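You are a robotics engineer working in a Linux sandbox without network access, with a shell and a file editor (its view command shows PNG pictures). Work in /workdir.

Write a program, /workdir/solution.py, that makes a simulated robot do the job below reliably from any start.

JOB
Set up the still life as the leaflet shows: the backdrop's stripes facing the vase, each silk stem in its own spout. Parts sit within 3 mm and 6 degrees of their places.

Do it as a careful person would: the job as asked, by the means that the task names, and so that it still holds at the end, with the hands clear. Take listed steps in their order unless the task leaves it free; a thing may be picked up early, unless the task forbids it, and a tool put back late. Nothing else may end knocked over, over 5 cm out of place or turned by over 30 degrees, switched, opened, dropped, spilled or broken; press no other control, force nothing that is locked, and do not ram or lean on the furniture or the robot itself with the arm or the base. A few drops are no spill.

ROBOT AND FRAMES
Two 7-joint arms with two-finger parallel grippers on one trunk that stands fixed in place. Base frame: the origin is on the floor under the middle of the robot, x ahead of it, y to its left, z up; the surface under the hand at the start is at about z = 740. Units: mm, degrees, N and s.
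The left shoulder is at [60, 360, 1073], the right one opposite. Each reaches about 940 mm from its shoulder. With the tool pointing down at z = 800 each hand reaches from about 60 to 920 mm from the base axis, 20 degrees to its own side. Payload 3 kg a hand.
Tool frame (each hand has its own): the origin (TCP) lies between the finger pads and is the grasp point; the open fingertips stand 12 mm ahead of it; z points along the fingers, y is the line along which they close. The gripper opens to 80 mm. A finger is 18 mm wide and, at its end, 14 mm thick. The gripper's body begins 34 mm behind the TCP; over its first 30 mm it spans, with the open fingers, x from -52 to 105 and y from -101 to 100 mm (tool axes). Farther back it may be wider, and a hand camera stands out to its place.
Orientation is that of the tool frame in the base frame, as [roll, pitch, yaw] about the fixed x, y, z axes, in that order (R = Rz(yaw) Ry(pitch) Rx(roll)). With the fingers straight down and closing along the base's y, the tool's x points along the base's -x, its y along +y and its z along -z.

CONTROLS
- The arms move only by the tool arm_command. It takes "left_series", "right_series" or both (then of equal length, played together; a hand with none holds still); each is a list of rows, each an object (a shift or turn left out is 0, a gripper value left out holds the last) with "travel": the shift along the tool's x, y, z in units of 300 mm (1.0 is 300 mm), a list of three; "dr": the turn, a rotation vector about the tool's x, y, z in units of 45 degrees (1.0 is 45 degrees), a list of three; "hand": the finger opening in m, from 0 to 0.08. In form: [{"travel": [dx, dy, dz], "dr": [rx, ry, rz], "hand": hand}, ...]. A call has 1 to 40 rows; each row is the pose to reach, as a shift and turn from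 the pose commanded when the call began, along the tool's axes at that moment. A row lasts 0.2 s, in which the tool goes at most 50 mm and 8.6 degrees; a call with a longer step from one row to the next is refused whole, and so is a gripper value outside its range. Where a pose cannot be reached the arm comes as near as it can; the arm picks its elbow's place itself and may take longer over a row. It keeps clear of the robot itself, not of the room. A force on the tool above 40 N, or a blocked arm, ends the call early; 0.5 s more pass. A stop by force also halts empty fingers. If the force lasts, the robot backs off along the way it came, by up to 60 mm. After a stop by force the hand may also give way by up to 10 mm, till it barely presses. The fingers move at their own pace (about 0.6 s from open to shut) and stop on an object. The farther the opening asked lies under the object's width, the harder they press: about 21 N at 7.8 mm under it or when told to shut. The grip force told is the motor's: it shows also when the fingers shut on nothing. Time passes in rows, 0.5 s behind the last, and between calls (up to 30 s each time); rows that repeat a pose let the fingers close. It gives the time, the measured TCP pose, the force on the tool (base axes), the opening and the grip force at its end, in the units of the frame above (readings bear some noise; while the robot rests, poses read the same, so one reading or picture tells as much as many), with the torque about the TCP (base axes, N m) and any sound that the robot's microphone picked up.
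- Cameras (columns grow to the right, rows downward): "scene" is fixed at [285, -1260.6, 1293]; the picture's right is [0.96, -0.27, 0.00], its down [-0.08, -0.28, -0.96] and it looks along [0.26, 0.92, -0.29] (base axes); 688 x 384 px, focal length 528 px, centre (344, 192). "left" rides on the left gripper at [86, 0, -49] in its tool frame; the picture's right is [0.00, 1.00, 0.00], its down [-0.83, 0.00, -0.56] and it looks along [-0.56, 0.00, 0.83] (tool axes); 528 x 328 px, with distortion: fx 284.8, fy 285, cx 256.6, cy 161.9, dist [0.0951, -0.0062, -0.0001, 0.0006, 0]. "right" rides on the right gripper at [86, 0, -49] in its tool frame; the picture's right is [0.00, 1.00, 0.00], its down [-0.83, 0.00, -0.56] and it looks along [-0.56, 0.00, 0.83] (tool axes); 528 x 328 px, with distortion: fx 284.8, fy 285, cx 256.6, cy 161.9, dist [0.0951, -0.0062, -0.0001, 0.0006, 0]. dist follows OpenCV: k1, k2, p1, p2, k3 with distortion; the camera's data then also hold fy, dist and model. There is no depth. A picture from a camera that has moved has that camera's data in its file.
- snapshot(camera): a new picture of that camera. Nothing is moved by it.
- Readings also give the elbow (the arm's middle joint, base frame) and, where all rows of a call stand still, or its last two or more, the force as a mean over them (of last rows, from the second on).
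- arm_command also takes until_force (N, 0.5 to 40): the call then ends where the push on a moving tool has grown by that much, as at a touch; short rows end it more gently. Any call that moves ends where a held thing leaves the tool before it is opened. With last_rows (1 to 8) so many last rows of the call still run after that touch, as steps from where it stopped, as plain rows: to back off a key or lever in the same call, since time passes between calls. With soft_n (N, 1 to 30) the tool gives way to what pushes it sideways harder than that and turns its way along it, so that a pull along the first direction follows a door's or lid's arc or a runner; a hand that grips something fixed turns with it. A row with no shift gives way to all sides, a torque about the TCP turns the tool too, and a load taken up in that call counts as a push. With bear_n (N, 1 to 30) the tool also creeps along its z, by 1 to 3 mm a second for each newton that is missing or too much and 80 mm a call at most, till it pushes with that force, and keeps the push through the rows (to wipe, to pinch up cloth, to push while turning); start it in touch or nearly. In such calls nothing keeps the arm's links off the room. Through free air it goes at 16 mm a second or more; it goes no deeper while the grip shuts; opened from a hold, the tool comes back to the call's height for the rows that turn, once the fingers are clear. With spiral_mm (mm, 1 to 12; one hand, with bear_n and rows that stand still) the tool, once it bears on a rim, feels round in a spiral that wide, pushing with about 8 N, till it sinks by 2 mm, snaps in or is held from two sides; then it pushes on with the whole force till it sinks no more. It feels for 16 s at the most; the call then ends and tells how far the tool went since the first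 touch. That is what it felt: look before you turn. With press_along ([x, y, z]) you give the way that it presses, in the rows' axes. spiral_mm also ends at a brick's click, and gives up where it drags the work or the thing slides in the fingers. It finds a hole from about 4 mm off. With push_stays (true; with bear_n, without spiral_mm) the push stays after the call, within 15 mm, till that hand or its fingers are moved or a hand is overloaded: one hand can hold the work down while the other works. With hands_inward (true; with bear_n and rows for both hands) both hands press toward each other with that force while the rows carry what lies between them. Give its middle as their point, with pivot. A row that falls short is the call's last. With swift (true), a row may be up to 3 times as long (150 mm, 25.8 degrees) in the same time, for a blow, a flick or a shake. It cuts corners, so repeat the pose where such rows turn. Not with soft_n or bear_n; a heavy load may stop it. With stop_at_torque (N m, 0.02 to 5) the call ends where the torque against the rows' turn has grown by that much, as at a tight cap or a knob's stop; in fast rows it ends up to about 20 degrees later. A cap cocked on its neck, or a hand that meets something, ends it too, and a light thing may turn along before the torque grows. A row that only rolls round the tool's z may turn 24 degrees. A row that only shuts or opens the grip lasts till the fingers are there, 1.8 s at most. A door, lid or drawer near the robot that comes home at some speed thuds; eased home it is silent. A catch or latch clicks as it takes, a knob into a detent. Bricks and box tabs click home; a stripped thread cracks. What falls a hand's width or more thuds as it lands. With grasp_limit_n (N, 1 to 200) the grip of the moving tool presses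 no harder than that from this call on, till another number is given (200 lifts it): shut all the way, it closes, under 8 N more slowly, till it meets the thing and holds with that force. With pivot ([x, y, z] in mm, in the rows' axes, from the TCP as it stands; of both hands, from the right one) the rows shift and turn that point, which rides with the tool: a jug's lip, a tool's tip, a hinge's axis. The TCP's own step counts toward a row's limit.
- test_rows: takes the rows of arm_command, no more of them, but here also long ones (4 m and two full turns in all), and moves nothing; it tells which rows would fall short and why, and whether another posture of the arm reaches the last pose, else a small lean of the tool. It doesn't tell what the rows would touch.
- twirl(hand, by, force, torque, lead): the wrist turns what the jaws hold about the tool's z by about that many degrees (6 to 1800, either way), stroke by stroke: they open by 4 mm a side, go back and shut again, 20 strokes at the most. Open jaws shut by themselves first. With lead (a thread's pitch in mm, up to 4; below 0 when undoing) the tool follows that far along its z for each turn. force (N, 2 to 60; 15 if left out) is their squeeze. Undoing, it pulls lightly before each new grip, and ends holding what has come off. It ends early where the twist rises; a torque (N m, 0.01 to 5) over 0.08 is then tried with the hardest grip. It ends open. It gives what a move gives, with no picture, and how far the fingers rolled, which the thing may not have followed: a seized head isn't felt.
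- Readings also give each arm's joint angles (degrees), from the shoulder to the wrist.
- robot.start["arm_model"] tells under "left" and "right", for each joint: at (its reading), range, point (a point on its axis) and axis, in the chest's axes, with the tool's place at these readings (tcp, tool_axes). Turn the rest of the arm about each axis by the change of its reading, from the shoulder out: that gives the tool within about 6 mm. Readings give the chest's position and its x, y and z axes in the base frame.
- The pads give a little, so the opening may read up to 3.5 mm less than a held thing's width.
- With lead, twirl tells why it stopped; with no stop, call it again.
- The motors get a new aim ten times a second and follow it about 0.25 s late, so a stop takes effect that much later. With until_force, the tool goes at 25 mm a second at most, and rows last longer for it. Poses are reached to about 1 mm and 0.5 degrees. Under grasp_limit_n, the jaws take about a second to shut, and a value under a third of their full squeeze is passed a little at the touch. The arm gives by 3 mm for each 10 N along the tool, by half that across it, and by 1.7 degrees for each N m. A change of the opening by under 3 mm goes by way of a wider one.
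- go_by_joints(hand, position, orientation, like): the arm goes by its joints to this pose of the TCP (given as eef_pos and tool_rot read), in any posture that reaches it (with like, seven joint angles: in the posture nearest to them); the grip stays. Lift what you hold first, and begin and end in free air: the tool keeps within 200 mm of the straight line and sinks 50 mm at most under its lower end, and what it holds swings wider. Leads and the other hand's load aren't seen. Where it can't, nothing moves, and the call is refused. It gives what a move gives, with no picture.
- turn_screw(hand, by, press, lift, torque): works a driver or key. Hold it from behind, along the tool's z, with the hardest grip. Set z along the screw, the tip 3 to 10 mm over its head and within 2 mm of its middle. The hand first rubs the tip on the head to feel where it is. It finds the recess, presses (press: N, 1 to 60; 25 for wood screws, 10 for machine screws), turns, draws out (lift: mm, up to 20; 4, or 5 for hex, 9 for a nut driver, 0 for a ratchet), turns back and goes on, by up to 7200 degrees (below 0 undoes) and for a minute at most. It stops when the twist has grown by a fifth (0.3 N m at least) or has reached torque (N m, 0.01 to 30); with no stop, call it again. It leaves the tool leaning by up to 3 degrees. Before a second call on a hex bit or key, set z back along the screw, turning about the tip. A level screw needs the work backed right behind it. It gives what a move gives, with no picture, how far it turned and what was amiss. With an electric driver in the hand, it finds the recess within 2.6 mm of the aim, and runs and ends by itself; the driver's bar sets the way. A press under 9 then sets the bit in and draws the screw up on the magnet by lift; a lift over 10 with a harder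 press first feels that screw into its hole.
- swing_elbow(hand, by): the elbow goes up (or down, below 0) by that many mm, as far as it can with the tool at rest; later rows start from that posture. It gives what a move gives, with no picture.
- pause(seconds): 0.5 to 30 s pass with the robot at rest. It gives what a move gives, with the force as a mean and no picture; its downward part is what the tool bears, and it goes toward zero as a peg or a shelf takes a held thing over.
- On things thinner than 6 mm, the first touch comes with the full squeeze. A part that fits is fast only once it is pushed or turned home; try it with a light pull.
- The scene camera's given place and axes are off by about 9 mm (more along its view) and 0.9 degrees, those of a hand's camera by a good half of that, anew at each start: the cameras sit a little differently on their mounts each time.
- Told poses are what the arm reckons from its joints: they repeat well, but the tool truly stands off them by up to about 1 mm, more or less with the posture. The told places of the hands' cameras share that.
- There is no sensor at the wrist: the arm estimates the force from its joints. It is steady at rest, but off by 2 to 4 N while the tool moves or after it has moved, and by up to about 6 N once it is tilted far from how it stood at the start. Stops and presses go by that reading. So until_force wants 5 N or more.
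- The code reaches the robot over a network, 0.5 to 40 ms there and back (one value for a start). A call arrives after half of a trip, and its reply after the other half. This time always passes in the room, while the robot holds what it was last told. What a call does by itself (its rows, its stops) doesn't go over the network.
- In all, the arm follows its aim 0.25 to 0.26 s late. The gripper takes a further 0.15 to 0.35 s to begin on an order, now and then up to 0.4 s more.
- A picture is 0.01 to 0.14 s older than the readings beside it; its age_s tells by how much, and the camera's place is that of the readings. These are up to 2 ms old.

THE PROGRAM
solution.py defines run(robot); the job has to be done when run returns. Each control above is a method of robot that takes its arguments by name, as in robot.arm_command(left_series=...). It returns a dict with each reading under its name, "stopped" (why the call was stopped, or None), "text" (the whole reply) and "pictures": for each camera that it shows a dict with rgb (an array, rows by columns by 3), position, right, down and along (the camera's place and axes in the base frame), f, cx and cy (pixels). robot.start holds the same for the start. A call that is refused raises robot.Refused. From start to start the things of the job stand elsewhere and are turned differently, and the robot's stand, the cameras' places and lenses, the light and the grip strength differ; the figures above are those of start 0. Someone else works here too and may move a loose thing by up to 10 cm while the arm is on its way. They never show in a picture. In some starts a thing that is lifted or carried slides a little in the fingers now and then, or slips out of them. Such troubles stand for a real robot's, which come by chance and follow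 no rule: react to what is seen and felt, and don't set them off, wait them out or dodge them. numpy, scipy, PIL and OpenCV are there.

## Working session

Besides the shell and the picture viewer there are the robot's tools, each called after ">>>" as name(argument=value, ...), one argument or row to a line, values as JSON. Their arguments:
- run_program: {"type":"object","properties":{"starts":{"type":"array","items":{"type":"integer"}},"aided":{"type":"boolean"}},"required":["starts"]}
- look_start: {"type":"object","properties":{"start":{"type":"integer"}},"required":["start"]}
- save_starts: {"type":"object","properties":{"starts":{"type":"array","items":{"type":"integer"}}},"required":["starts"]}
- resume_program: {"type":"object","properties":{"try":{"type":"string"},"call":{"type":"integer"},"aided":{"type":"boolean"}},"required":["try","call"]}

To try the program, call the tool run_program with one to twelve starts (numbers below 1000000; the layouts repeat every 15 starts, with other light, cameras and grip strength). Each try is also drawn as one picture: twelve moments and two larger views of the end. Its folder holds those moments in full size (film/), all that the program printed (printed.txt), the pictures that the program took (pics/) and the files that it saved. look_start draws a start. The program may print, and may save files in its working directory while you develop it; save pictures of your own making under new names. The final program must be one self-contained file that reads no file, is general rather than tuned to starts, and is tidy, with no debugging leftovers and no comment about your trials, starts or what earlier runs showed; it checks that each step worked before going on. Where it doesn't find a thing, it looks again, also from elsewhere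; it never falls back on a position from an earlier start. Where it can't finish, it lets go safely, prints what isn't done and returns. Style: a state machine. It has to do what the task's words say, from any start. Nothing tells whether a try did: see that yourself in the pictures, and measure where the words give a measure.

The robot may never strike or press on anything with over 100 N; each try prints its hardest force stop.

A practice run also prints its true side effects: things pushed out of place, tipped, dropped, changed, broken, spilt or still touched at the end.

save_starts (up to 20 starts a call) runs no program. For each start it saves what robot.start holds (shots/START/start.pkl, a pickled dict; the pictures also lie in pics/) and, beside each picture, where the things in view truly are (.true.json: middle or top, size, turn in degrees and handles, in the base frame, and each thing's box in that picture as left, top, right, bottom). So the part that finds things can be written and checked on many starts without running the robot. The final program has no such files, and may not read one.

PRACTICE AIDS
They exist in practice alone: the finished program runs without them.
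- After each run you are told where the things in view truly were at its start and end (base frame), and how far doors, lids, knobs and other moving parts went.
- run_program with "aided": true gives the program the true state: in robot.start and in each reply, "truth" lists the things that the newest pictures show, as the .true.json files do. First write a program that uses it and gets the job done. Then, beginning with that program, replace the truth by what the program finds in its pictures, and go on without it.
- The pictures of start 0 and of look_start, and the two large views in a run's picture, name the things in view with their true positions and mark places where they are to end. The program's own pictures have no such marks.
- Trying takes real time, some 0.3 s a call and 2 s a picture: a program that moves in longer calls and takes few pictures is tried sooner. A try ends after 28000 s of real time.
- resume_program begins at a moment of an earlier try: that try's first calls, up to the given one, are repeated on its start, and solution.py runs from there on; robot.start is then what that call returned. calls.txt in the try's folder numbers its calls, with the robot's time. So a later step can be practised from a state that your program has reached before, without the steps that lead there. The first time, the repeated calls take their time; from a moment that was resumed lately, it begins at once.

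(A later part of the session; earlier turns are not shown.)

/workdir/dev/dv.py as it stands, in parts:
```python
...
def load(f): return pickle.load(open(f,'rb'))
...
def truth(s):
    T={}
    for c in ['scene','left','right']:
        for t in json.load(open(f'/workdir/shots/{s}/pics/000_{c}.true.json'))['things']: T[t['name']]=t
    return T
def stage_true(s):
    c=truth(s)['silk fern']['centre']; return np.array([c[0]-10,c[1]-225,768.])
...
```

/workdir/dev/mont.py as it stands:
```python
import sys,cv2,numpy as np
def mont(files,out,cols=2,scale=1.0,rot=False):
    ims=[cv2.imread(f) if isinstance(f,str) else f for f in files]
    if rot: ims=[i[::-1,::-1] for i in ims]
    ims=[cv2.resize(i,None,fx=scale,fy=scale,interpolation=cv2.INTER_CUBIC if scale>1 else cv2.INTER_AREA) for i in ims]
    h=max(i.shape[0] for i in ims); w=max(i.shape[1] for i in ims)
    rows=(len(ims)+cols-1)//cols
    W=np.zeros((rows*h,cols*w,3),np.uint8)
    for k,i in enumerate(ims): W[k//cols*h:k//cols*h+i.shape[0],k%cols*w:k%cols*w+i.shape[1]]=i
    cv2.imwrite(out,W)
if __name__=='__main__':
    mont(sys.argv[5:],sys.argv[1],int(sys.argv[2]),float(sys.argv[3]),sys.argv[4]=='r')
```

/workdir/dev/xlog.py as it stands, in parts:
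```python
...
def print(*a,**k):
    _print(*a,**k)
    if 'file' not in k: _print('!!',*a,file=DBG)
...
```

```bash
cd /workdir/dev; cat src/f_bench.py src/g_plan.py
```

```text
# ---------------------------------------------------------------- the bench and the ways of looking at it

def sight_line(azimuth, elevation):
    return turn(Z, azimuth) @ turn(Y, elevation) @ X


def eye_pose(target, distance, azimuth, elevation, roll=0):
    """The tool pose from which the hand's camera looks at a point."""
    sight = sight_line(azimuth, elevation)
    return pose(target - distance * sight, axes(sight, turn(Z, azimuth) @ Y) @ turn(Z, roll)) @ inv(CAMERA)


class Bench:
    """What is known of the table and the things on it."""

    # Where to look from for an overall view: hand, point in the stage's frame, azimuth, elevation.
    ROUND = [("left", (70, 340, 0), -30, 85), ("left", (-60, 400, 0), -60, 68), ("left", (-70, 290, 0), 10, 55),
             ("left", (-160, 130, 0), -15, 66), ("left", (140, 170, 0), -15, 75), ("right", (150, 20, 0), 25, 72),
             ("right", (60, -260, 0), 30, 70), ("right", (-120, -280, 0), 10, 62), ("right", (-130, -20, 0), 0, 62)]

    def __init__(self, robot):
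        self.readings = {k: v for k, v in robot.start.items() if k != "pictures"}
        self.arms = {name: Arm(robot, name, self.readings) for name in HANDS}
        self.stage = self.leaflet = None
        self.places = {}
        self.searching = True
        self.random = np.random.default_rng(1)

    def other(self, arm):
        return self.arms[HANDS[1 - HANDS.index(arm.name)]]

    def nearest_arm(self, point):
        return self.arms["left" if point[1] > 0 else "right"]

    def base_of(self, name):
        """The pose of what a part belongs on, turned the way of the stage."""
        T = self.stage if PARTS[name].base == "stage" else self.places[PARTS[name].base]
        return T if T[:3, 1] @ self.stage[:3, 1] > 0 else T @ HALF_TURN

    def seat_of(self, name):
        """Where a part belongs, or None while what is to bear it is not in place."""
        if PARTS[name].base == "stage" or self.is_seated(PARTS[name].base):
            return self.base_of(name) @ PARTS[name].seat
        return None

    def is_seated(self, name):
        seat = self.seat_of(name)
        if seat is None or name not in self.places:
            return False
        distance, turned = PARTS[name].misfit(self.places[name], seat)
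        return distance < 3 + 1.5 * (name in STEMS) and turned < 6

    def is_sunk(self, name):
        """Whether its lower end sticks in a hole or a slot."""
        return self.space(without=name).distance(apply(self.places[name], [12 * Z]))[0] < 0

    def shape_of(self, name):
        """The looks of a part with its lower end hidden, if it is."""
        return PARTS[name].seated_shape if self.is_sunk(name) else None

    def furniture(self):
        if self.stage is None:
            return [ROBOT_BASE, block(np.eye(4), (300, -2000, 0), (2000, 2000, 1015)),
                    block(np.eye(4), (1000, -2000, 0), (2000, 2000, 2500))]
        leaflet = self.stage @ pose((135, -255, TABLE_LEVEL)) if self.leaflet is None else self.leaflet
        half = 260 if self.leaflet is None else 214
        return [ROBOT_BASE, block(leaflet @ LEAFLET_LEAN, (-3, -half, 0), (200, half, 332)),
                *(block(self.stage, *box) for box in ROOM + ON_TABLE)]

    def space(self, arm=None, without=None, extra=()):
        """The room, the parts at their places and, for one arm, the other arm."""
        blocks = self.furniture() + list(extra)
        if self.stage is not None and self.searching:
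            blocks.append(block(self.stage, (-300, -500, 0), (400, 500, 145)))
            if "backdrop" not in self.places:
                blocks += [block(self.stage @ place, (-15, -230, 0), (15, 230, 252)) for place in (HOLDER,)]
        for name, T in self.places.items():
            if name != without:
                blocks += PARTS[name].blocks(T)
        return Space(blocks, NOTHING if arm is None else self.other(arm).body())

    def look(self, arm):
        blocks = []
        if self.stage is not None:
            blocks = [block(self.stage, *box) for box in ON_TABLE]
            if "backdrop" in self.places:
                blocks.append(block(self.places["backdrop"], (-1.5, -130, 0), (1.5, 130, 250)))
        other = self.other(arm)
        return arm.look(blocks, other.body(hand=hand_balls(other.opening)))

    def go(self, arm, poses, costs, space=None):
        """Goes to the handiest of some tool poses, if there is one that it can get to."""
        space = self.space(arm) if space is None else space
        poses = np.array(poses)
        room = space.hand_room(poses, arm.hand)
        costs = np.array(costs, float) + 0.5 * np.maximum(0, 50 - room)
        guess = costs + [0.02 * d + 0.15 * a for d, a in (gap(arm.T, T) for T in poses)]
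        found = []
        for k in np.argsort(guess):
            if not np.isfinite(costs[k]) or len(found) >= 6 and guess[k] > min(found)[0] - 15 or len(found) >= 14:
                break
            way = arm.posture([poses[k]], space, margin=20) if room[k] > 25 else None
            if way:
                found.append((way[1] + costs[k], k, way[0][0]))
        for _, k, q in sorted(found)[:3]:
            route = arm.route(q, space)
            if route:
                arm.travel(route, poses[k])
                return True
        return False

    def park(self, arm):
        side = 1 if arm.name == "left" else -1
        rest = [pose((x, side * y, z), TOOL_DOWN) for x, y, z in ((340, 560, 1170), (380, 620, 1220), (300, 500, 1250))]
        if min(gap(arm.T, T)[0] for T in rest) > 20 and not self.go(arm, rest, (0, 20, 20)):
            raise Trouble(f"the {arm.name} arm cannot get out of the way")

    def glance(self, arm, target, distance, azimuth, elevation):
        """A picture from about this direction, in a list that is empty if there is no way to take it."""
        self.park(self.other(arm))
        changes = list(itertools.product((0, 60), (0, -20, 20), (0, 10, -15), (0, -35, 35)))
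        poses = [eye_pose(target, distance + d, azimuth + a, elevation + e, r) for d, a, e, r in changes]
        return [self.look(arm)] if self.go(arm, poses, np.abs(changes) @ [0.3, 1, 1.5, 0.5]) else []

    def pictures(self, arm, targets, ways, costs, count, along=None, space=None):
        """Pictures of some points from the best of some ways of looking, from directions that differ well.

        along: the direction of a stem, round which the directions are to differ.
        """
        target, other, views = np.mean(targets, axis=0), self.other(arm), []
        poses = np.array([eye_pose(target, *way) for way in ways])
        eyes, sights = (poses @ CAMERA)[:, :3, 3], (poses @ CAMERA)[:, :3, 2]
        hidden = Space(self.space().blocks, other.body(hand=hand_balls(other.opening))).hidden(eyes, targets)
        costs = np.where(hidden < 0.6, costs + 150 * hidden, np.inf)
        if along is not None:
            costs += 120 * (sights @ along) ** 2
        while len(views) < count and self.go(arm, poses, costs, space):
            views.append(self.look(arm))
            last = views[-1].T[:3, 2]
            apart = angle(sights, last) if along is None else angle(np.cross(sights, along), np.cross(last, along))
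            costs = costs + 4 * np.maximum(0, 50 - np.minimum(apart, 180 - apart))
        return views

    def look_round(self, arm, targets, distance, count=2, along=None, facing=None):
        """Pictures from above and from the sides, with the other arm out of the way. facing: the side to be seen."""
        self.park(self.other(arm))
        ways = np.array(list(itertools.product((0, 70, 140), range(-125, 126, 25), (20, 40, 60, 75, 88), (0, -50, 50))))
        costs = abs(ways - [0, 0, 50, 0]) @ [0.3, 0, 0.4, 0.1]
        if facing is not None:
            costs += 300 * np.maximum(0, 0.6 + np.array([sight_line(a, e) for _, a, e, _ in ways]) @ facing)
        return self.pictures(arm, targets, ways + [distance, 0, 0, 0], costs, count, along)

    def watch(self, arm, targets, distance, elevation, count=2, along=None, space=None):
        """Pictures of the stage from the front and from this arm's side."""
        side = 1 if arm.name == "right" else -1
        ways = np.array(list(itertools.product((0, 45, 100), range(-20, 81, 10), (0, 12, 28), range(-135, 181, 45))))
        costs = abs(ways - [0, 45, 0, 0]) @ [0.35, 0.15, 0.7, 0]
        return self.pictures(arm, targets, (ways + [distance, 0, elevation, 0]) * [1, side, 1, 1], costs, count, along, space)

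    def inspect(self, name, arm):
        """Measures a part anew from close by; tells whether it was there."""
        part, T = PARTS[name], self.places[name]
        if name in STEMS:
            targets = apply(T, line(6 * Z, part.bare * Z, 12))
            targets = targets[Space(self.space(without=name).blocks).distance(targets) > 0.5]
            views = self.look_round(arm, targets, 190, along=T[:3, 2])
        elif name == "backdrop":
            views = self.look_round(arm, apply(T, lattice((-4, -90, 130), (-4, 90, 240), 90)), 280, facing=-T[:3, 0])
        else:
            views = self.look_round(arm, apply(T, oval(20, 42, 1.9 * part.middle[2], 6)), 190)
        T = refit(part, T, views, 3, self.shape_of(name)) if len(views) > 1 else None
        if T is not None:
            self.places[name] = T
        return T is not None

    def find_stage(self):
        for name, y, azimuth in (("right", -50, 15), ("left", 50, -15), ("right", -200, 0), ("left", 250, 0)):
            for view in self.glance(self.arms[name], np.array([680, y, STAGE_HEIGHT]), 480, azimuth, 62):
                self.stage = find_stage(view)
            if self.stage is not None:
                return
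        raise Trouble("the stage is not to be seen")

    def calibrate(self, arm):
        """Finds how the camera sits on this hand, and the stage's place, from views all round the stage."""
        side, views = 1 if arm.name == "right" else -1, []
        for azimuth, elevation in ((0, 56), (65, 48), (90, 86), (-45, 52), (-80, 88)):
            views += self.glance(arm, self.stage[:3, 3], 310, side * azimuth, elevation)
        top = apply(self.stage, lattice((-65, -125, 0), (40, 125, 0), 12))
        white = np.concatenate([colours[seen] for colours, seen in (view.sample(view.raw, top) for view in views)])
        white = np.median(white / white.mean(1, keepdims=True).clip(1), axis=0)
        for view in views:
            view.white, view.channels = white.astype(np.float32), {}
        self.stage, share, mount = fit(STAGE, self.stage, views, (10, 10, 3, 0.02, 0.02, 2), (12, 8, 5, 3, 2, 2, 2),
                                       wobble=0.25, mount=(5, 5, 5, 0.6, 0.6, 0.6))
        if share < 0.45 or len(views) < 3:
            raise Trouble(f"the {arm.name} camera does not make out the stage")
        arm.mount, arm.white = arm.mount @ mount, white
        return views

    def overview(self, scatter):
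        """Pictures of the whole table, from places that are scattered by so much."""
        views = []
        for name, point, azimuth, elevation in self.ROUND:
            x, y, a, e = self.random.uniform(-scatter, scatter, 4)
            target = apply(self.stage, np.add(point, (2 * x, 2 * y, 0)))
            views += self.glance(self.arms[name], target, 400, azimuth + a, min(elevation + e / 2, 88))
        return views

    def identify(self, names, views):
        """Enters the places of those of these parts that the views show."""
        if self.leaflet is None:
            self.leaflet = find_leaflet(views, self.stage)
        for name in names:
            if name == "backdrop":
                T = find_backdrop(views, self.stage)
                for view in views * (T is not None):
                    view.cover([block(T, (-1.5, -130, 0), (1.5, 130, 250))], NOTHING)
            elif name not in STEMS:
                T = find_solid(name, views, self.stage, Space(self.furniture()), self.seat_of(name))
            if name not in STEMS and T is not None:
                self.places[name] = T
        for _ in range(2):
            stems = [name for name in names if name in STEMS and name not in self.places]
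            if stems:
                seats = {name: self.seat_of(name) for name in stems}
                self.places.update(find_stems(stems, views, self.stage, self.places, seats))


# ---------------------------------------------------------------- planning a part's way

class Move:
    """A part's way in one hand: the hold, the part's poses at either end and the arm's posture to begin with."""

    def __init__(self, name, arm, grip, hold, lift, to_seat):
        self.name, self.part, self.arm, self.grip, self.hold = name, PARTS[name], arm, grip, hold
        self.lift, self.to_seat = lift, to_seat
        self.start = self.goal = self.posture = self.cost = None

    def pick_path(self, start):
        """The tool's poses: looking, ready, at the part, lifted."""
        at = start @ self.hold
        ready = at @ pose(-50 * Z)
        return [shifted(ready, start[:3, :3] @ self.part.peek), ready, at, shifted(at, self.lift)]

    def place_path(self, goal):
        """The tool's poses: arrival, over the place, at the place, drawn back."""
        at = goal @ self.hold
        over = goal @ self.part.entry[0] @ self.hold if self.to_seat else shifted(at, 12 * Z)
        return [shifted(over, 25 * (goal[:3, 2] if self.to_seat else Z)), over, at, at @ pose(-50 * Z)]

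    @property
    def held(self):
        """Where the part is while it is in the hand."""
        return self.arm.T @ inv(self.hold)


def crowding(space, poses, opening):
    """A cost for each tool pose: how close the hand comes to things there and on its way in; infinite if it hits."""
    space, cost = space.around(poses[:, :3, 3], 260), np.zeros(len(poses))
    checks = [(0, PALM[::9], 4, 0, 0)]
    for back in (0, 20, 45):
        checks += [(back, finger_balls(opening), -0.7, 4, 7), (back, PALM, 4, 22, 1.5)]
    for back, hand, least, plenty, weight in checks:
        free = np.isfinite(cost)
        room = space.hand_room(poses[free] @ pose(-back * Z), hand)
        cost[free] += np.where(room < least, np.inf, weight * (np.maximum(0, plenty - room) + 4 * np.maximum(0, 1 - room))
                               / (1 + back / 10))
    return cost


class Planner(Bench):
    """Chooses what to move next, with which hand and which hold."""

    def __init__(self, robot):
        super().__init__(robot)
        self.tried = {name: [] for name in PARTS}

    def lift_of(self, name):
        """Out of a hole or slot along the part, else straight up."""
        return 55 * (self.places[name][:3, 2] if self.is_sunk(name) else Z)

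    def goals(self, name, to_seat):
        """The poses that a part may be brought to, and their costs."""
        spots = [(self.seat_of(name), 0)] if to_seat else self.free_spots(name)
        twins = np.array(PARTS[name].twins)
        return np.reshape([T @ twins for T, _ in spots], (-1, 4, 4)), np.repeat([cost for _, cost in spots], len(twins))

    def free_spots(self, name):
        """Poses in which a part can lie on the board with room round it, each with a cost."""
        part = PARTS[name]
        if part.rest is None:
            return []
        centre = apply(part.rest, part.middle) * [1, 1, 0]
        poses = spread_out(self.stage, (-170, -330, BOARD_LEVEL), (60, 330, BOARD_LEVEL), 25, range(0, 360, 45))
        poses = poses @ shifted(part.rest, -centre)
        points = part.balls[::3, :3] @ poses[:, :3, :3].transpose(0, 2, 1) + poses[:, None, :3, 3]
        on_board = apply(inv(self.stage), points)[..., :2]
        edge = np.minimum(on_board - BOARD[0][:2], BOARD[1][:2] - on_board).min((1, 2))
        things = [block(self.stage, *box) for box in ON_TABLE[1:]] + [block(self.stage, (30, -170, 0), (200, 170, 250))]
        things += [b for other, T in self.places.items() if other != name for b in PARTS[other].blocks(T)]
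        room = Space(things).hand_room(poses, part.balls[::3])
        costs = np.maximum(0, 45 - room) + np.maximum(0, 50 - edge)
        scores = np.where((room > 12) & (edge > 20), 200 - costs + self.random.uniform(0, 3, len(costs)), 0)
        return [(T, costs[np.argmin(abs(poses - T).sum((1, 2)))]) for T in peaks(poses, scores, 12, 40)]

    @staticmethod
    def reach(arm, paths, costs, space, near, tries=2):
        """The best of some paths that the arm can follow, as (cost, index, first posture)."""
        found = []
        for k in np.argsort(costs)[:3 * tries]:
            if np.isfinite(costs[k]) and len(found) < tries:
                way = arm.posture(paths(k), space, near)
                if way:
                    found.append((costs[k] + way[1], k, way[0][0]))
        return min(found, default=None)

    @staticmethod
    def tool_costs(poses, grip, arms, space):
        """For tool poses: near the end of the reach, pointing upward, or among things."""
        spare = np.max([arm.chain.spare_reach(poses) for arm in arms], axis=0)
        costs = 2 * np.maximum(0, 20 - spare) + 60 * np.maximum(0, poses[:, 2, 2] + 0.2)
        possible = (poses[:, 2, 2] < 0.4) & (spare > 4)
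        costs[~possible] = np.inf
        if possible.any():
            costs[possible] += crowding(space, poses[possible], grip.opening)
        return costs

    def placing_costs(self, grip, hold, goals, arms, space):
        poses = goals[0] @ hold
        return self.tool_costs(poses, grip, arms, space) + 25 * abs(poses[:, 1, 2]) + goals[1]

    def moves_with(self, grip, name, to_seat, goals, arms, space):
        """A few good ways to take a part to one of the goals with this grip."""
        starts, lift = self.places[name] @ np.array(PARTS[name].twins), self.lift_of(name)
        poses = (starts[None] @ grip.holds[:, None]).reshape(-1, 4, 4)
        costs = np.repeat(grip.costs, len(starts)) + self.tool_costs(poses, grip, arms, space)
        costs += 25 * (poses[:, 2, 2] + 1) * (len(starts) > 2)
        for tool in self.tried[name]:
            costs += 40 * (norm(poses[:, :3, 3] - tool[:3, 3]) < 6) * (norm(poses[:, :3, 2] - tool[:3, 2]) < 0.2)
        costs, options, moves = costs.reshape(len(grip.holds), -1), [], []
        for k in np.argsort(costs.min(1)):
            if not np.isfinite(costs[k].min()) or len(options) >= 60:
                break
            placing = self.placing_costs(grip, grip.holds[k], goals, arms, space)
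            if np.isfinite(placing.min()):
                options.append((costs[k].min() + placing.min(), k, placing))
        for _, k, placing in sorted(options):
            for arm in arms:
                move = Move(name, arm, grip, grip.holds[k], lift, to_seat)
                pick = self.reach(arm, lambda j: move.pick_path(starts[j]), costs[k], space, arm.home)
                place = pick and self.reach(arm, lambda j: move.place_path(goals[0][j]), placing, space, pick[2])
                if place:
                    move.start, move.posture, move.goal = starts[pick[1]], pick[2], goals[0][place[1]]
                    move.cost = pick[0] + place[0]
                    moves.append(move)
            if len(moves) >= 8:
                break
        return moves

    def plan(self, name, to_seat, arms=None, extra=()):
        """The best way to take a part to its seat or to a free spot, or None."""
        goals, space, moves = self.goals(name, to_seat), self.space(without=name, extra=extra), []
        for grip in PARTS[name].grips[:1 if to_seat else None]:
            if len(goals[0]) and not any(move.cost < 130 for move in moves):
                moves += self.moves_with(grip, name, to_seat, goals, arms or list(self.arms.values()), space)
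        return min(moves, key=lambda move: move.cost, default=None)

    def aim_at_goal(self, move):
        """Chooses the goal for a part that is in the hand, and the posture there; tells whether there is one."""
        goals, space = self.goals(move.name, move.to_seat), self.space()
        costs = self.placing_costs(move.grip, move.hold, goals, [move.arm], space)
        place = self.reach(move.arm, lambda j: move.place_path(goals[0][j]), costs, space, move.arm.q, 6)
        if place:
            move.goal, move.posture = goals[0][place[1]], place[2]
        return bool(place)

    def in_the_way(self, name):
        """The loose parts that have to be put aside before this one is moved."""
        part, T, seat = PARTS[name], self.places[name], self.seat_of(name)
        rise = unit(self.lift_of(name))
        swept = Space([b for by in range(9, 70, 3) for b in part.blocks(shifted(T, by * rise))])
        landing = Space([b for by in range(0, 70, 10) for b in part.blocks(seat @ pose(by * Z))])
        for other in PARTS:
            if other == name or other not in self.places or self.is_seated(other):
                continue
            spheres = PARTS[other].balls_at(self.places[other])
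            near = [(space.distance(spheres[:, :3]) - spheres[:, 3]).min() for space in (swept, landing)]
            x, y, _ = apply(inv(self.stage), spheres[:, :3]).T
            if near[0] < (8 if name == "backdrop" else -0.5) or near[1] < 12:
                yield other
            elif name == "backdrop" and near[1] < 200 and x.max() > 40:
                wall = [block(seat, (-12, -130, 0), (12, 130, 250), 15)]
                if x.mean() > 58 and abs(y.mean()) < 190 or not self.plan(other, False, extra=wall):
                    yield other

    def next_move(self, name):
        """First what lies in the way; then the part itself, by way of a free spot if no hold suits both ends."""
        for other in self.in_the_way(name):
            move = self.plan(other, False)
            if move:
                return move
        move = self.plan(name, True) or self.plan(name, False)
        middles = {other: apply(T, PARTS[other].middle) for other, T in self.places.items()}
        for other in sorted(middles, key=lambda other: norm(middles[other] - middles[name]))[1:]:
            if not move and not self.is_seated(other) and norm(middles[other] - middles[name]) < 200:
                move = self.plan(other, False)
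        if not move:
            raise Trouble(f"there is no way to take the {name}")
        return move
```

```bash
cd /workdir/dev; cat src/h_job.py; cat xlog.py; cat ov.py; cat t10.py
```

```text
# ---------------------------------------------------------------- the job

class Job(Planner):
    """The state machine. Each state is a method that does one step, checks it and returns the next state."""

    MOST_MOVES, MOST_SEARCHES, MOST_TROUBLES = 14, 9, 40

    def __init__(self, robot):
        super().__init__(robot)
        self.robot = robot
        self.calibrated, self.reviewed = [], False
        self.move, self.holding, self.way_back = None, False, []
        self.views, self.hints = [], []
        self.moves = self.searches = self.troubles = self.entries = 0

    def run(self):
        state = self.survey
        while state:
            try:
                state = state()
            except (Trouble, self.robot.Refused) as why:
                print(f"{state.__name__}: {why}")
                self.troubles += 1
                state = self.recover if self.troubles < self.MOST_TROUBLES else self.finish

    # ------------------------------------------------ finding and choosing

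    def survey(self):
        if self.stage is None:
            self.find_stage()
        for arm in self.arms.values():
            if arm.name not in self.calibrated:
                self.views += self.calibrate(arm)
                self.calibrated.append(arm.name)
        return self.search

    def search(self):
        """Looks for the parts whose places are unknown: where there is a hint of one, else all over the table."""
        missing = [name for name in PARTS if name not in self.places]
        self.searches += 1
        if self.hints:
            spot = self.hints.pop(0)
            self.views += self.look_round(self.nearest_arm(spot), spot[None], 300, count=3)
            self.identify(missing, self.views)
        else:
            self.searching = True
            views = self.overview(20 * (self.searches > 1))
            self.views = self.views[-20:] + views
            self.identify(missing, self.views)
            if any(name not in self.places for name in STEMS):
                self.hints = green_spots(views, self.stage, self.places)
        return self.choose

    def choose(self):
        """Takes the leaflet's next step, or what has to be done to make way for it."""
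        missing = [name for name in PARTS if name not in self.places]
        if missing and self.searches < self.MOST_SEARCHES:
            return self.search
        self.searching, self.views, self.hints, self.move = False, [], [], None
        name = next((name for name in PARTS if not self.is_seated(name)), None)
        if name is None:
            return self.finish if self.reviewed else self.review
        self.moves += 1
        if name in missing or self.moves > self.MOST_MOVES:
            return self.finish
        self.move = self.next_move(name)
        return self.inspect_part

    def inspect_part(self):
        """Measures the part from close by and plans again for the place found."""
        name, arm = self.move.name, self.move.arm
        if not self.inspect(name, arm):
            return self.lose(name)
        if self.is_seated(name):
            return self.choose
        move = self.plan(name, self.move.to_seat, [arm])
        if move is None or self.move.to_seat and any(self.plan(other, False) for other in self.in_the_way(name)):
            return self.choose
        self.move = move
        return self.fetch

    def lose(self, name, hint=None):
        """Forgets where a part is, and begins to search round that place."""
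        print(f"the {name} is not where it should be")
        for arm in self.arms.values():
            self.park(arm)
        T = self.places.pop(name, None)
        spot = hint if T is None else apply(T, PARTS[name].middle)
        self.move, self.views, self.searches, self.searching = None, [], 0, True
        self.hints = [np.r_[spot[:2], STAGE_HEIGHT + 10]]
        return self.search

    # ------------------------------------------------ taking and carrying

    def fetch(self):
        """Brings the hand before the part and has a last look at it."""
        move, arm = self.move, self.move.arm
        self.park(self.other(arm))
        arm.grip(move.grip.opening)
        self.travel(arm, move.posture, move.pick_path(move.start)[0])
        seen = refit(move.part, move.start, [self.look(arm)], 1.5, self.shape_of(move.name))
        if seen is None or norm(apply(seen, move.hold[:3, 3]) - apply(move.start, move.hold[:3, 3])) > 6:
            return self.lose(move.name)
        move.start = self.places[move.name] = seen
        return self.grasp

    def travel(self, arm, posture, T):
        route = arm.route(posture, self.space(arm))
        if route is None:
            raise Trouble(f"the {arm.name} arm finds no free way")
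        arm.travel(route, T)

    def grasp(self):
        move, arm, grip = self.move, self.move.arm, self.move.grip
        at = move.start @ move.hold
        self.tried[move.name].append(at)
        shifts = np.linspace(-2, 2, 9)
        outside = self.space(without=move.name).hand_room([at @ pose(s * Y) for s in shifts], finger_balls(grip.opening))
        aside = pose(shifts[np.argmax(np.minimum(outside, 3.3 - abs(shifts)) - 0.1 * abs(shifts))] * Y)
        _, ready, at, lifted = (T @ aside for T in move.pick_path(move.start))
        self.way_back = [ready]
        arm.slide(ready, ready @ pose(15 * Z), speed=80, hold=2)
        if arm.slide(arm.aiming_at(at), speed=25, hold=2, until_force=7):
            if gap(arm.T, at)[0] > 3:
                raise Trouble(f"the hand meets something on its way to the {move.name}")
            arm.slide(arm.T @ pose(-0.8 * Z), speed=10)
        if not grip.width[0] < arm.grip(grip.squeeze) < grip.width[1]:
            raise Trouble(f"the fingers read {arm.opening} mm on the {move.name}")
        move.hold, self.holding, self.entries = inv(self.places.pop(move.name)) @ arm.T @ inv(aside), True, 0
        arm.load = move.part.balls_at(inv(move.hold))
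        self.way_back = [lifted]
        self.carry_along(lifted, speed=50)
        self.way_back = []
        return self.carry

    def still_held(self):
        return self.move.grip.width[0] < self.move.arm.opening < self.move.grip.width[1]

    def carry_along(self, *poses, **options):
        stopped = self.move.arm.slide(*poses, **options)
        if stopped or not self.still_held():
            raise Trouble(f"the {self.move.name} does not come along: {stopped}")

    def carry(self):
        move, arm = self.move, self.move.arm
        self.park(self.other(arm))
        if not self.aim_at_goal(move):
            move.to_seat = False
            if not self.aim_at_goal(move):
                move.goal, move.posture = move.start, None
                raise Trouble(f"there is no place to take the {move.name} to")
        self.travel(arm, move.posture, move.place_path(move.goal)[0])
        if not self.still_held():
            raise Trouble(f"the {move.name} has slipped out")
        return self.align if move.to_seat else self.lay_down

    def lay_down(self):
        move, arm = self.move, self.move.arm
        arrival, over, at, _ = move.place_path(move.goal)
        self.way_back = [arrival]
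        if arm.slide(over, at, speed=25, hold=2, until_force=6):
            arm.slide(shifted(arm.T, 0.7 * Z), speed=10)
        self.release()
        return self.choose if self.inspect(move.name, arm) else self.lose(move.name)

    def release(self):
        move, arm = self.move, self.move.arm
        self.places[move.name], self.holding, arm.load = move.held, False, NOTHING
        self.way_back = [arm.T @ pose(-50 * Z)]
        arm.grip(move.grip.opening)
        if arm.slide(*self.way_back, speed=50):
            raise Trouble(f"the hand does not come clear of the {move.name}")
        self.way_back = []

    # ------------------------------------------------ seating

    def agree(self, name, views, loose=0.0):
        """Corrects the views so that all show what the part belongs on at one place; returns those that show it."""
        base = PARTS[name].base
        shape = STAGE if base == "stage" else PARTS[base].shape
        T, _ = fit(shape, self.base_of(name), views, [loose * (base != "stage")] * 6, wobble=1.2)
        views = [view for view in views if edges_met(shape, T, view) > 40]
        if not views:
            raise Trouble(f"the {base} is not to be seen at its place")
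        if base != "stage":
            self.places[base] = T
        return views

    def measure_hold(self, views):
        move = self.move
        T = refit(move.part, move.held, views, 3, wobble=0)
        if T is None or len(views) < 2:
            raise Trouble(f"the {move.name} is not to be made out in the hand")
        move.hold = inv(T) @ move.arm.T
        move.arm.load = move.part.balls_at(inv(move.hold))
        seats = self.seat_of(move.name) @ np.array(move.part.twins)
        move.goal = min(seats, key=lambda seat: gap(seat, move.goal)[1])

    def align(self):
        """The other hand's camera watches from two sides while the part is brought in line over its seat."""
        move, arm, watcher = self.move, self.move.arm, self.other(self.move.arm)
        path = move.place_path(move.goal)
        postures = arm.trace(arm.q, [arm.T, *path])
        sweep = np.concatenate([arm.body(q) for q in ([arm.q] if postures is None else postures)])
        arm.settle()
        first = self.watch(watcher, apply(move.goal, move.part.foot), *move.part.watching,
                           along=move.goal[:3, 2] if move.name in STEMS else None, space=Space(self.space().blocks, sweep))
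        first = self.agree(move.name, first + [self.look(arm)], 1.0)
        self.measure_hold(first)
        first_tool = arm.T
        if not np.isfinite(crowding(self.space(), (move.goal @ move.hold)[None], move.grip.opening)[0]):
            move.to_seat = False
            return self.carry
        self.way_back = [path[0]]
        for _ in range(5):
            self.carry_along(arm.aiming_at(move.place_path(move.goal)[1]), speed=20, hold=3, until_force=7)
            carried = [view.carried(arm.T @ inv(first_tool)) for view in first]
            self.measure_hold(self.agree(move.name, [self.look(watcher), self.look(arm)]) + carried[:1])
            distance, turned = gap(move.held, move.goal @ move.part.entry[0])
            if distance < 0.4 and turned < 0.6:
                return self.insert
        raise Trouble(f"the {move.name} does not come in line")

    def insert(self):
        move, arm = self.move, self.move.arm
        path = [arm.aiming_at(move.goal @ step @ move.hold) for step in move.part.entry]
        self.way_back = path[:1] + self.way_back
        stopped = arm.slide(*path[1:], speed=9, hold=3, until_force=move.part.push)
        if not self.still_held() or gap(move.held, move.goal)[0] > 2:
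            raise Trouble(f"the {move.name} does not go in: {stopped}")
        self.release()
        return self.check

    def check(self):
        """Looks whether the part has stayed in its seat."""
        move = self.move
        views = self.agree(move.name, [self.look(self.other(move.arm)), self.look(move.arm)])
        T = refit(move.part, self.places[move.name], views, 2, move.part.seated_shape, wobble=0)
        if T is None:
            return self.lose(move.name)
        self.places[move.name] = T
        if self.is_seated(move.name):
            self.moves = self.searches = 0
        return self.choose

    def review(self):
        """A last look at the whole, from either side."""
        self.reviewed = True
        return self.choose

    # ------------------------------------------------ when something has gone wrong, and the end

    def recover(self):
        """Draws back, and goes on from what the fingers and the pictures tell."""
        if len(self.calibrated) < 2:
            return self.survey
        move, way_back, self.way_back = self.move, self.way_back, []
        if move is None:
            return self.choose
        arm = move.arm
        lost = self.holding and not self.still_held()
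        if lost:
            self.holding, arm.load = False, NOTHING
        if way_back and not self.holding:
            arm.grip(move.grip.opening)
        if way_back:
            arm.slide(*way_back, speed=30)
        if lost:
            return self.lose(move.name, apply(move.held, move.part.middle))
        if self.holding:
            self.entries += 1
            move.to_seat &= self.entries < 4 or move.part.rest is None
            return self.carry if self.entries < 8 else self.finish
        return self.choose

    def finish(self):
        for arm in self.arms.values():
            try:
                self.park(arm)
            except (Trouble, self.robot.Refused) as why:
                print(why)
        undone = [name for name in PARTS if self.stage is None or not self.is_seated(name)]
        print("Not in place: " + ", ".join(undone) if undone else "The still life is set up.")


def run(robot):
    Job(robot).run()


import pickle,time,os,traceback
np.set_printoptions(suppress=True,precision=2,linewidth=200)
_T0=time.time(); FITS=[]; TRUTH={}; JOB=[None]; NAMES={id(STAGE):'stage',id(LEAFLET):'leaflet'}; NV=[0]
for _n,_p in PARTS.items(): NAMES[id(_p.seated_shape)]=_n+'_seated'; NAMES[id(_p.shape)]=_n
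def _d(*a): print('  .',*a,file=DBG); DBG.flush()
DBG=open('debug.txt','w')
_print=print
def print(*a,**k):
    _print(*a,**k)
    if 'file' not in k: _print('!!',*a,file=DBG)
def _rel(T):
    j=JOB[0]; T=T if j.stage is None else inv(j.stage)@T
    return f'{T[:3,3].round(1)} z{T[:3,2].round(3)} y{T[:3,1].round(2)}'
def slim(v):
    d=dict(v.__dict__); d['channels']={}; d['raw']=v.raw.astype(np.uint8); d['open_to']=v.open_to.astype(np.float16); return d
_look=Arm.look
def _l(self,*a):
    v=_look(self,*a); v.hand=self.name; v.tool=self.T; v.n=NV[0]; NV[0]+=1
    pickle.dump(slim(v),open(f'v{v.n:03}.pkl','wb'))
    s=v.T[:3,2]; _d(f'view {v.n} {self.name} az{np.degrees(np.arctan2(s[1],s[0])):.0f} el{-np.degrees(np.arcsin(s[2])):.0f} eye',(v.eye-(0 if JOB[0].stage is None else JOB[0].stage[:3,3])).round())
    return v
Arm.look=_l
_fit=fit
def fit(shape,T,views,spread,*a,**k):
    before=[v.T for v in views]; r=_fit(shape,T,views,spread,*a,**k); nm=NAMES.get(id(shape),'rod')
    FITS.append(dict(name=nm,T0=T,T=r[0],share=r[1],views=[v.n for v in views],before=before,after=[v.T for v in views],white=[v.white for v in views],state=STATE[0]))
    if STATE[0] not in('survey','search'):
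        _d(f'fit#{len(FITS)-1} {nm} v{[v.n for v in views]} sh{r[1]:.2f} met{[int(edges_met(shape,r[0],v)) for v in views]} d{(inv(T)@r[0])[:3,3].round(1)} r{rotvec(inv(T)@r[0]).round(1)}',_rel(r[0]))
    return r
STATE=['']; CALLS=[0]
class Spy:
    def __init__(s,r): s.r=r; s.Refused=r.Refused; s.start=r.start
    def __getattr__(s,n):
        f=getattr(s.r,n)
        def g(**k):
            CALLS[0]+=1
            try: r=f(**k)
            except s.Refused as e: _d('REFUSED',n,str(e)[:150]); raise
            for t in r.get('truth') or []: TRUTH[t['name']]=t
            if n=='arm_command':
                h='left' if 'left_series' in k else 'right'
                _d(f'#{CALLS[0]} cmd {h} rows{len(k[h+"_series"])} op{r[h+"_opening"]} F{r[h+"_contact_force"]} M{r[h+"_wrist_torque"]}',r.get('stopped') or '',r.get('sound') or '')
            elif r.get('stopped') or r.get('sound'): _d(f'#{CALLS[0]}',n,r.get('stopped'),r.get('sound'))
            return r
        return g
def _wrap(n):
    f=getattr(Job,n)
    def g(self):
        STATE[0]=n; m=self.move
        _print(f'{n} #{CALLS[0]} t{self.readings["time"]:.0f} r{time.time()-_T0:.0f} cpu{time.process_time():.0f}',f'{m.name} {m.arm.name} {"seat" if m.to_seat else "ASIDE"} c{m.cost:.0f} o{m.grip.opening} hold{m.hold[:3,3].round(1)} z{m.hold[:3,2].round(2)}' if m and n in('inspect_part','fetch','carry','insert') else '',file=DBG)
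        if n=='choose':
            for k,T in self.places.items():
                if SEEN.get(k) is not T and (k not in SEEN or gap(SEEN[k],T)[0]>1): _d('place',k,_rel(T),'SEATED' if self.is_seated(k) else '',np.round(PARTS[k].misfit(T,self.seat_of(k)),1) if self.seat_of(k) is not None else '')
                SEEN[k]=T
        if n in('choose','finish'): pickle.dump(dict(fits=FITS,stage=self.stage,leaflet=self.leaflet,places=self.places),open('fits.pkl','wb'))
        if n=='choose': pickle.dump(dict(stage=self.stage,leaflet=self.leaflet,places=self.places,tried=self.tried,arms={h:(a.mount,a.white,a.home,a.aim) for h,a in self.arms.items()},model=self.robot.start['arm_model']),open(f'state{CALLS[0]:03}.pkl','wb'))
        return f(self)
    g.__name__=n; setattr(Job,n,g)
SEEN={}
for _n in 'survey search choose inspect_part fetch grasp carry lay_down align insert check review recover finish'.split(): _wrap(_n)
def run(robot):
    st=None
    if os.path.exists('/workdir/dev/resume.txt') and 'arm_model' not in robot.start:
        st=pickle.load(open(open('/workdir/dev/resume.txt').read().strip(),'rb')); robot.start['arm_model']=st['model']
    j=JOB[0]=Job(Spy(robot))
    if st:
        j.stage,j.leaflet,j.places,j.tried=st['stage'],st['leaflet'],st['places'],st['tried']; j.calibrated=list(HANDS)
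        for h,a in j.arms.items(): a.mount,a.white,a.home,a.aim=st['arms'][h]
        j.survey=j.choose
    try: j.run()
    except Exception: print(traceback.format_exc())
    pickle.dump(dict(fits=FITS,stage=j.stage,leaflet=j.leaflet,places=j.places),open('fits.pkl','wb'))
    _print('stage',j.stage[:3,3],'calls',CALLS[0],'real',round(time.time()-_T0))
from dv import *
import sys
def R(run): return glob.glob(f'/workdir/runs/{int(run):03}_*')[0] if str(run).isdigit() else glob.glob(f'/workdir/runs/{run}*')[0]
def shape_named(n):
    return STAGE if n=='stage' else LEAFLET if n=='leaflet' else PARTS[n[:-7]].seated_shape if n.endswith('_seated') else Rod(0,78,True) if n=='rod' else PARTS[n].shape
def fit_views(d,k,after=True):
    f=load(d+'/fits.pkl')['fits'][k]; vs=[]
    for n,T,w in zip(f['views'],f['after' if after else 'before'],f['white']):
        v=fat(load(f'{d}/v{n:03}.pkl')); v.T=T; v.white=w; vs.append(v)
    return f,vs
if __name__=='__main__':
    d=R(sys.argv[1]); s=float(sys.argv[2]); crop=tuple(map(int,sys.argv[3].split('x'))) if sys.argv[3]!='0' else None; ims=[]
    for k in sys.argv[5:]:
        if k[0]=='v': ims.append(cv2.resize(bgr(fat(load(f'{d}/v{int(k[1:]):03}.pkl')),True),None,fx=s,fy=s)); continue
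        f,vs=fit_views(d,int(k))
        for v in vs:
            try: im=draw(v,[(shape_named(f['name']),f['T'])],s,crop)
            except Exception: im=draw(v,[],s)[:crop[1],:crop[0]]
            im=np.ascontiguousarray(im); cv2.putText(im,f'{k}:v{v.n}',(4,14),0,.5,(0,255,255),1); ims.append(im)
    mont(ims,'/tmp/o.png',int(sys.argv[4]))
from dv import *
import sys
class FakeRobot:
    def __init__(s,k): s.start=load(f'/workdir/shots/{k}/start.pkl')
NM={'rose':'silk rose','daisy':'silk daisy','poppy':'silk poppy'}
LAY=load('layouts.pkl')
for k in map(int,sys.argv[1:]) if sys.argv[1:] else range(15):
    b=Planner(FakeRobot(k)); b.stage,b.leaflet,P=LAY[k]; b.places=dict(P); b.searching=False; txt=[]
    if k==12:
        b.places['daisy']=b.stage@pose((4,274.6,-13),axes((.973,-.225,.052),-Z)); b.places['poppy']=b.stage@pose((-71,386,-28),axes((.10,-.14,.985),-X))
    for name in PARTS:
        for _ in range(5):
            t=time.time()
            try: m=b.next_move(name)
            except Trouble as e: txt.append(f'FAIL {name}'); b.places[name]=b.seat_of(name); break
            g=m.hold
            txt.append(f"{m.name}{'' if m.to_seat else '->ASIDE'} {m.arm.name[0]} {m.cost:.0f}"+(f" o{m.grip.opening} s{g[2,3]:.0f} b{-np.degrees(np.arcsin(g[2,2])):.0f}" if m.name in STEMS else '')+f" {time.time()-t:.0f}s")
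            b.places[m.name]=m.goal
            if m.to_seat: break
    print(k,*txt,sep=' | ',flush=True)
```

```bash
cd /workdir/dev; cat dv.py | head -60; python3 - <<'E'
import json,glob
for k in range(15):
    seen={}
    for f in glob.glob(f'/workdir/shots/{k}/pics/*.true.json'):
        d=json.load(open(f))
        for t in (d if isinstance(d,list) else d.get('things',d.get('truth',[]))): seen[t['name']]=t
    if k==0: print(list(seen)); print([t for n,t in seen.items() if 'backdrop' in n])
    b=[t for n,t in seen.items() if 'backdrop' in n]
    print(k,[(t['name'],t.get('middle'),t.get('turn')) for t in b])
E
```

```text
import pickle,glob,json,os,time
for _f in sorted(glob.glob('/workdir/dev/src/[a-y]_*.py')): exec(compile(open(_f).read(),_f,'exec'))
np.set_printoptions(suppress=True,precision=2,linewidth=170)
from mont import mont
def load(f): return pickle.load(open(f,'rb'))
def draw(view,items,s=2,crop=None):
    im=cv2.resize(np.clip(view.raw,0,255).astype(np.uint8)[:,:,::-1],None,fx=s,fy=s,interpolation=cv2.INTER_CUBIC)
    allp=[]
    for shape,T in items:
        for pts,al,col,w in shape.features(view,T):
            px=view.project(pts); px=px[view.shows(px,view.depth(pts))]; allp.append(px)
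            for p in px: cv2.circle(im,tuple(np.round(((p+.5)*s-.5)*8).astype(int)),6,(0,0,255) if w==0 else (255,0,0),-1,cv2.LINE_AA,3)
    if crop:
        c=np.concatenate(allp); c=((c.min(0)+c.max(0))/2*s).astype(int); x=np.clip(c[0]-crop[0]//2,0,im.shape[1]-crop[0]); y=np.clip(c[1]-crop[1]//2,0,im.shape[0]-crop[1]); im=im[y:y+crop[1],x:x+crop[0]]
    return im
def rect(v,o,a,b,n,m,step):
    g=np.array(o,float)+np.arange(n)[None,:,None]*step*np.array(a,float)+np.arange(m)[:,None,None]*step*np.array(b,float)
    uv=v.project(g).astype(np.float32); return cv2.remap(np.clip(v.raw,0,255).astype(np.uint8),uv[...,0],uv[...,1],cv2.INTER_CUBIC)[:,:,::-1]
def grid(im,step,s=10):
    im=im.copy(); n=int(round(s/step)); o=im.copy()
    for k in range(0,im.shape[1],n): o[:,k]=(0,0,255) if k//n%5==0 else (255,255,0)
    for k in range(0,im.shape[0],n): o[k,:]=(0,0,255) if k//n%5==0 else (255,255,0)
    return cv2.addWeighted(im,.7,o,.3,0)
def shapefit(make,par,T,views,names=None,iters=4,reach=2.5,fixed=()):
    """offline: refine shape parameters"""
    par=np.array(par,float)
    for it in range(iters):
        JJ=[];rr=[];ww=[]
        for v in views:
            base=list(make(par).features(v,T))
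            alts=[]
            for k in range(len(par)):
                q=par.copy(); q[k]+=.05; alts.append(list(make(q).features(v,T)))
            for i,f in enumerate(base):
                pts,sl,off,st=feel_edges(v,*f,reach)
                if len(pts)==0: continue
                J=np.zeros((len(pts),len(par)))
                for k in range(len(par)):
                    P2,A2=alts[k][i][:2]
                    if len(P2)==0: continue
                    j=np.argmin(((pts[:,None]-P2[None])**2).sum(-1),1); d=P2[j]-pts; d-=A2[j]*(d*A2[j]).sum(1)[:,None]
                    x=(d*sl).sum(1)/.05; J[:,k]=np.where(norm(d)<.5,x,0)
                JJ.append(J); rr.append(off); ww.append(np.minimum(st/max(np.median(st),.008),1)**2)
        J=np.concatenate(JJ); r=np.concatenate(rr); w0=np.concatenate(ww); st=np.zeros(len(par))
        reg=np.array([1e6 if k in fixed else .5 for k in range(len(par))])
        for sc in (2,1,.6,.6):
            w=w0/(1+((r-J@st)/sc)**2)**2; st=np.linalg.solve((J.T*w)@J+np.diag(reg),(J.T*w)@r)
        par+=st
    return par
def truth(s):
    T={}
    for c in ['scene','left','right']:
        for t in json.load(open(f'/workdir/shots/{s}/pics/000_{c}.true.json'))['things']: T[t['name']]=t
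    return T
def stage_true(s):
    c=truth(s)['silk fern']['centre']; return np.array([c[0]-10,c[1]-225,768.])
def fat(d):
    v=View.__new__(View); v.__dict__.update(d); v.raw=v.raw.astype(np.float32); v.open_to=v.open_to.astype(np.float32); v.channels={}; return v
def survey(k):
    f=[f for f in glob.glob('/workdir/runs/01[01]_start*/survey.pkl') if int(f.split('start')[1].split('/')[0])%15==k][0]
['striped backdrop', 'flat vase', 'five spout lid', 'silk fern', 'silk daisy', 'silk rose', 'silk poppy', 'silk leaf sprig', 'still life stage', 'flower leaflet']
[{'name': 'striped backdrop', 'centre': [605.0, 315.0, 877.0], 'size': [260.0, 3.0, 250.0], 'yaw': 0.0, 'tilt': 2, 'foot_top_z': [752.0, 1002.0], 'box': [271, -7, 339, 315]}]
0 [('striped backdrop', None, None)]
1 [('striped backdrop', None, None)]
2 [('striped backdrop', None, None)]
3 [('striped backdrop', None, None)]
4 [('striped backdrop', None, None)]
5 [('striped backdrop', None, None)]
6 [('striped backdrop', None, None)]
7 [('striped backdrop', None, None)]
8 [('striped backdrop', None, None)]
9 [('striped backdrop', None, None)]
10 [('striped backdrop', None, None)]
11 [('striped backdrop', None, None)]
12 [('striped backdrop', None, None)]
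13 [('striped backdrop', None, None)]
14 [('striped backdrop', None, None)]
```

```bash
cd /workdir/dev; python3 - <<'E'
from dv import *
for k in range(15):
    t=truth(k); s=stage_true(k); b=t['striped backdrop']; print(k,np.array(b['centre'])-s,b['tilt'],b['yaw'],end=' | ')
E
```

```text
0 [-50. 340. 109.] 2 0.0 | 1 [-50. 340. 109.] 2 0.0 | 2 [-50. 340. 109.] 2 0.0 | 3 [-50. 340. 109.] 2 0.0 | 4 [-50. 340. 109.] 2 0.0 | 5 [-50. 340. 109.] 2 0.0 | 6 [-50. 340. 109.] 2 0.0 | 7 [-50. 340. 109.] 2 0.0 | 8 [-50. 340. 109.] 2 0.0 | 9 [-50. 340. 109.] 2 0.0 | 10 [-50. 340. 109.] 2 0.0 | 11 [-50. 340. 109.] 2 0.0 | 12 [-50. 339. 109.] 2 0.0 | 13 [-50. 340. 109.] 2 0.0 | 14 [-50. 340. 109.] 2 0.0 | 
```

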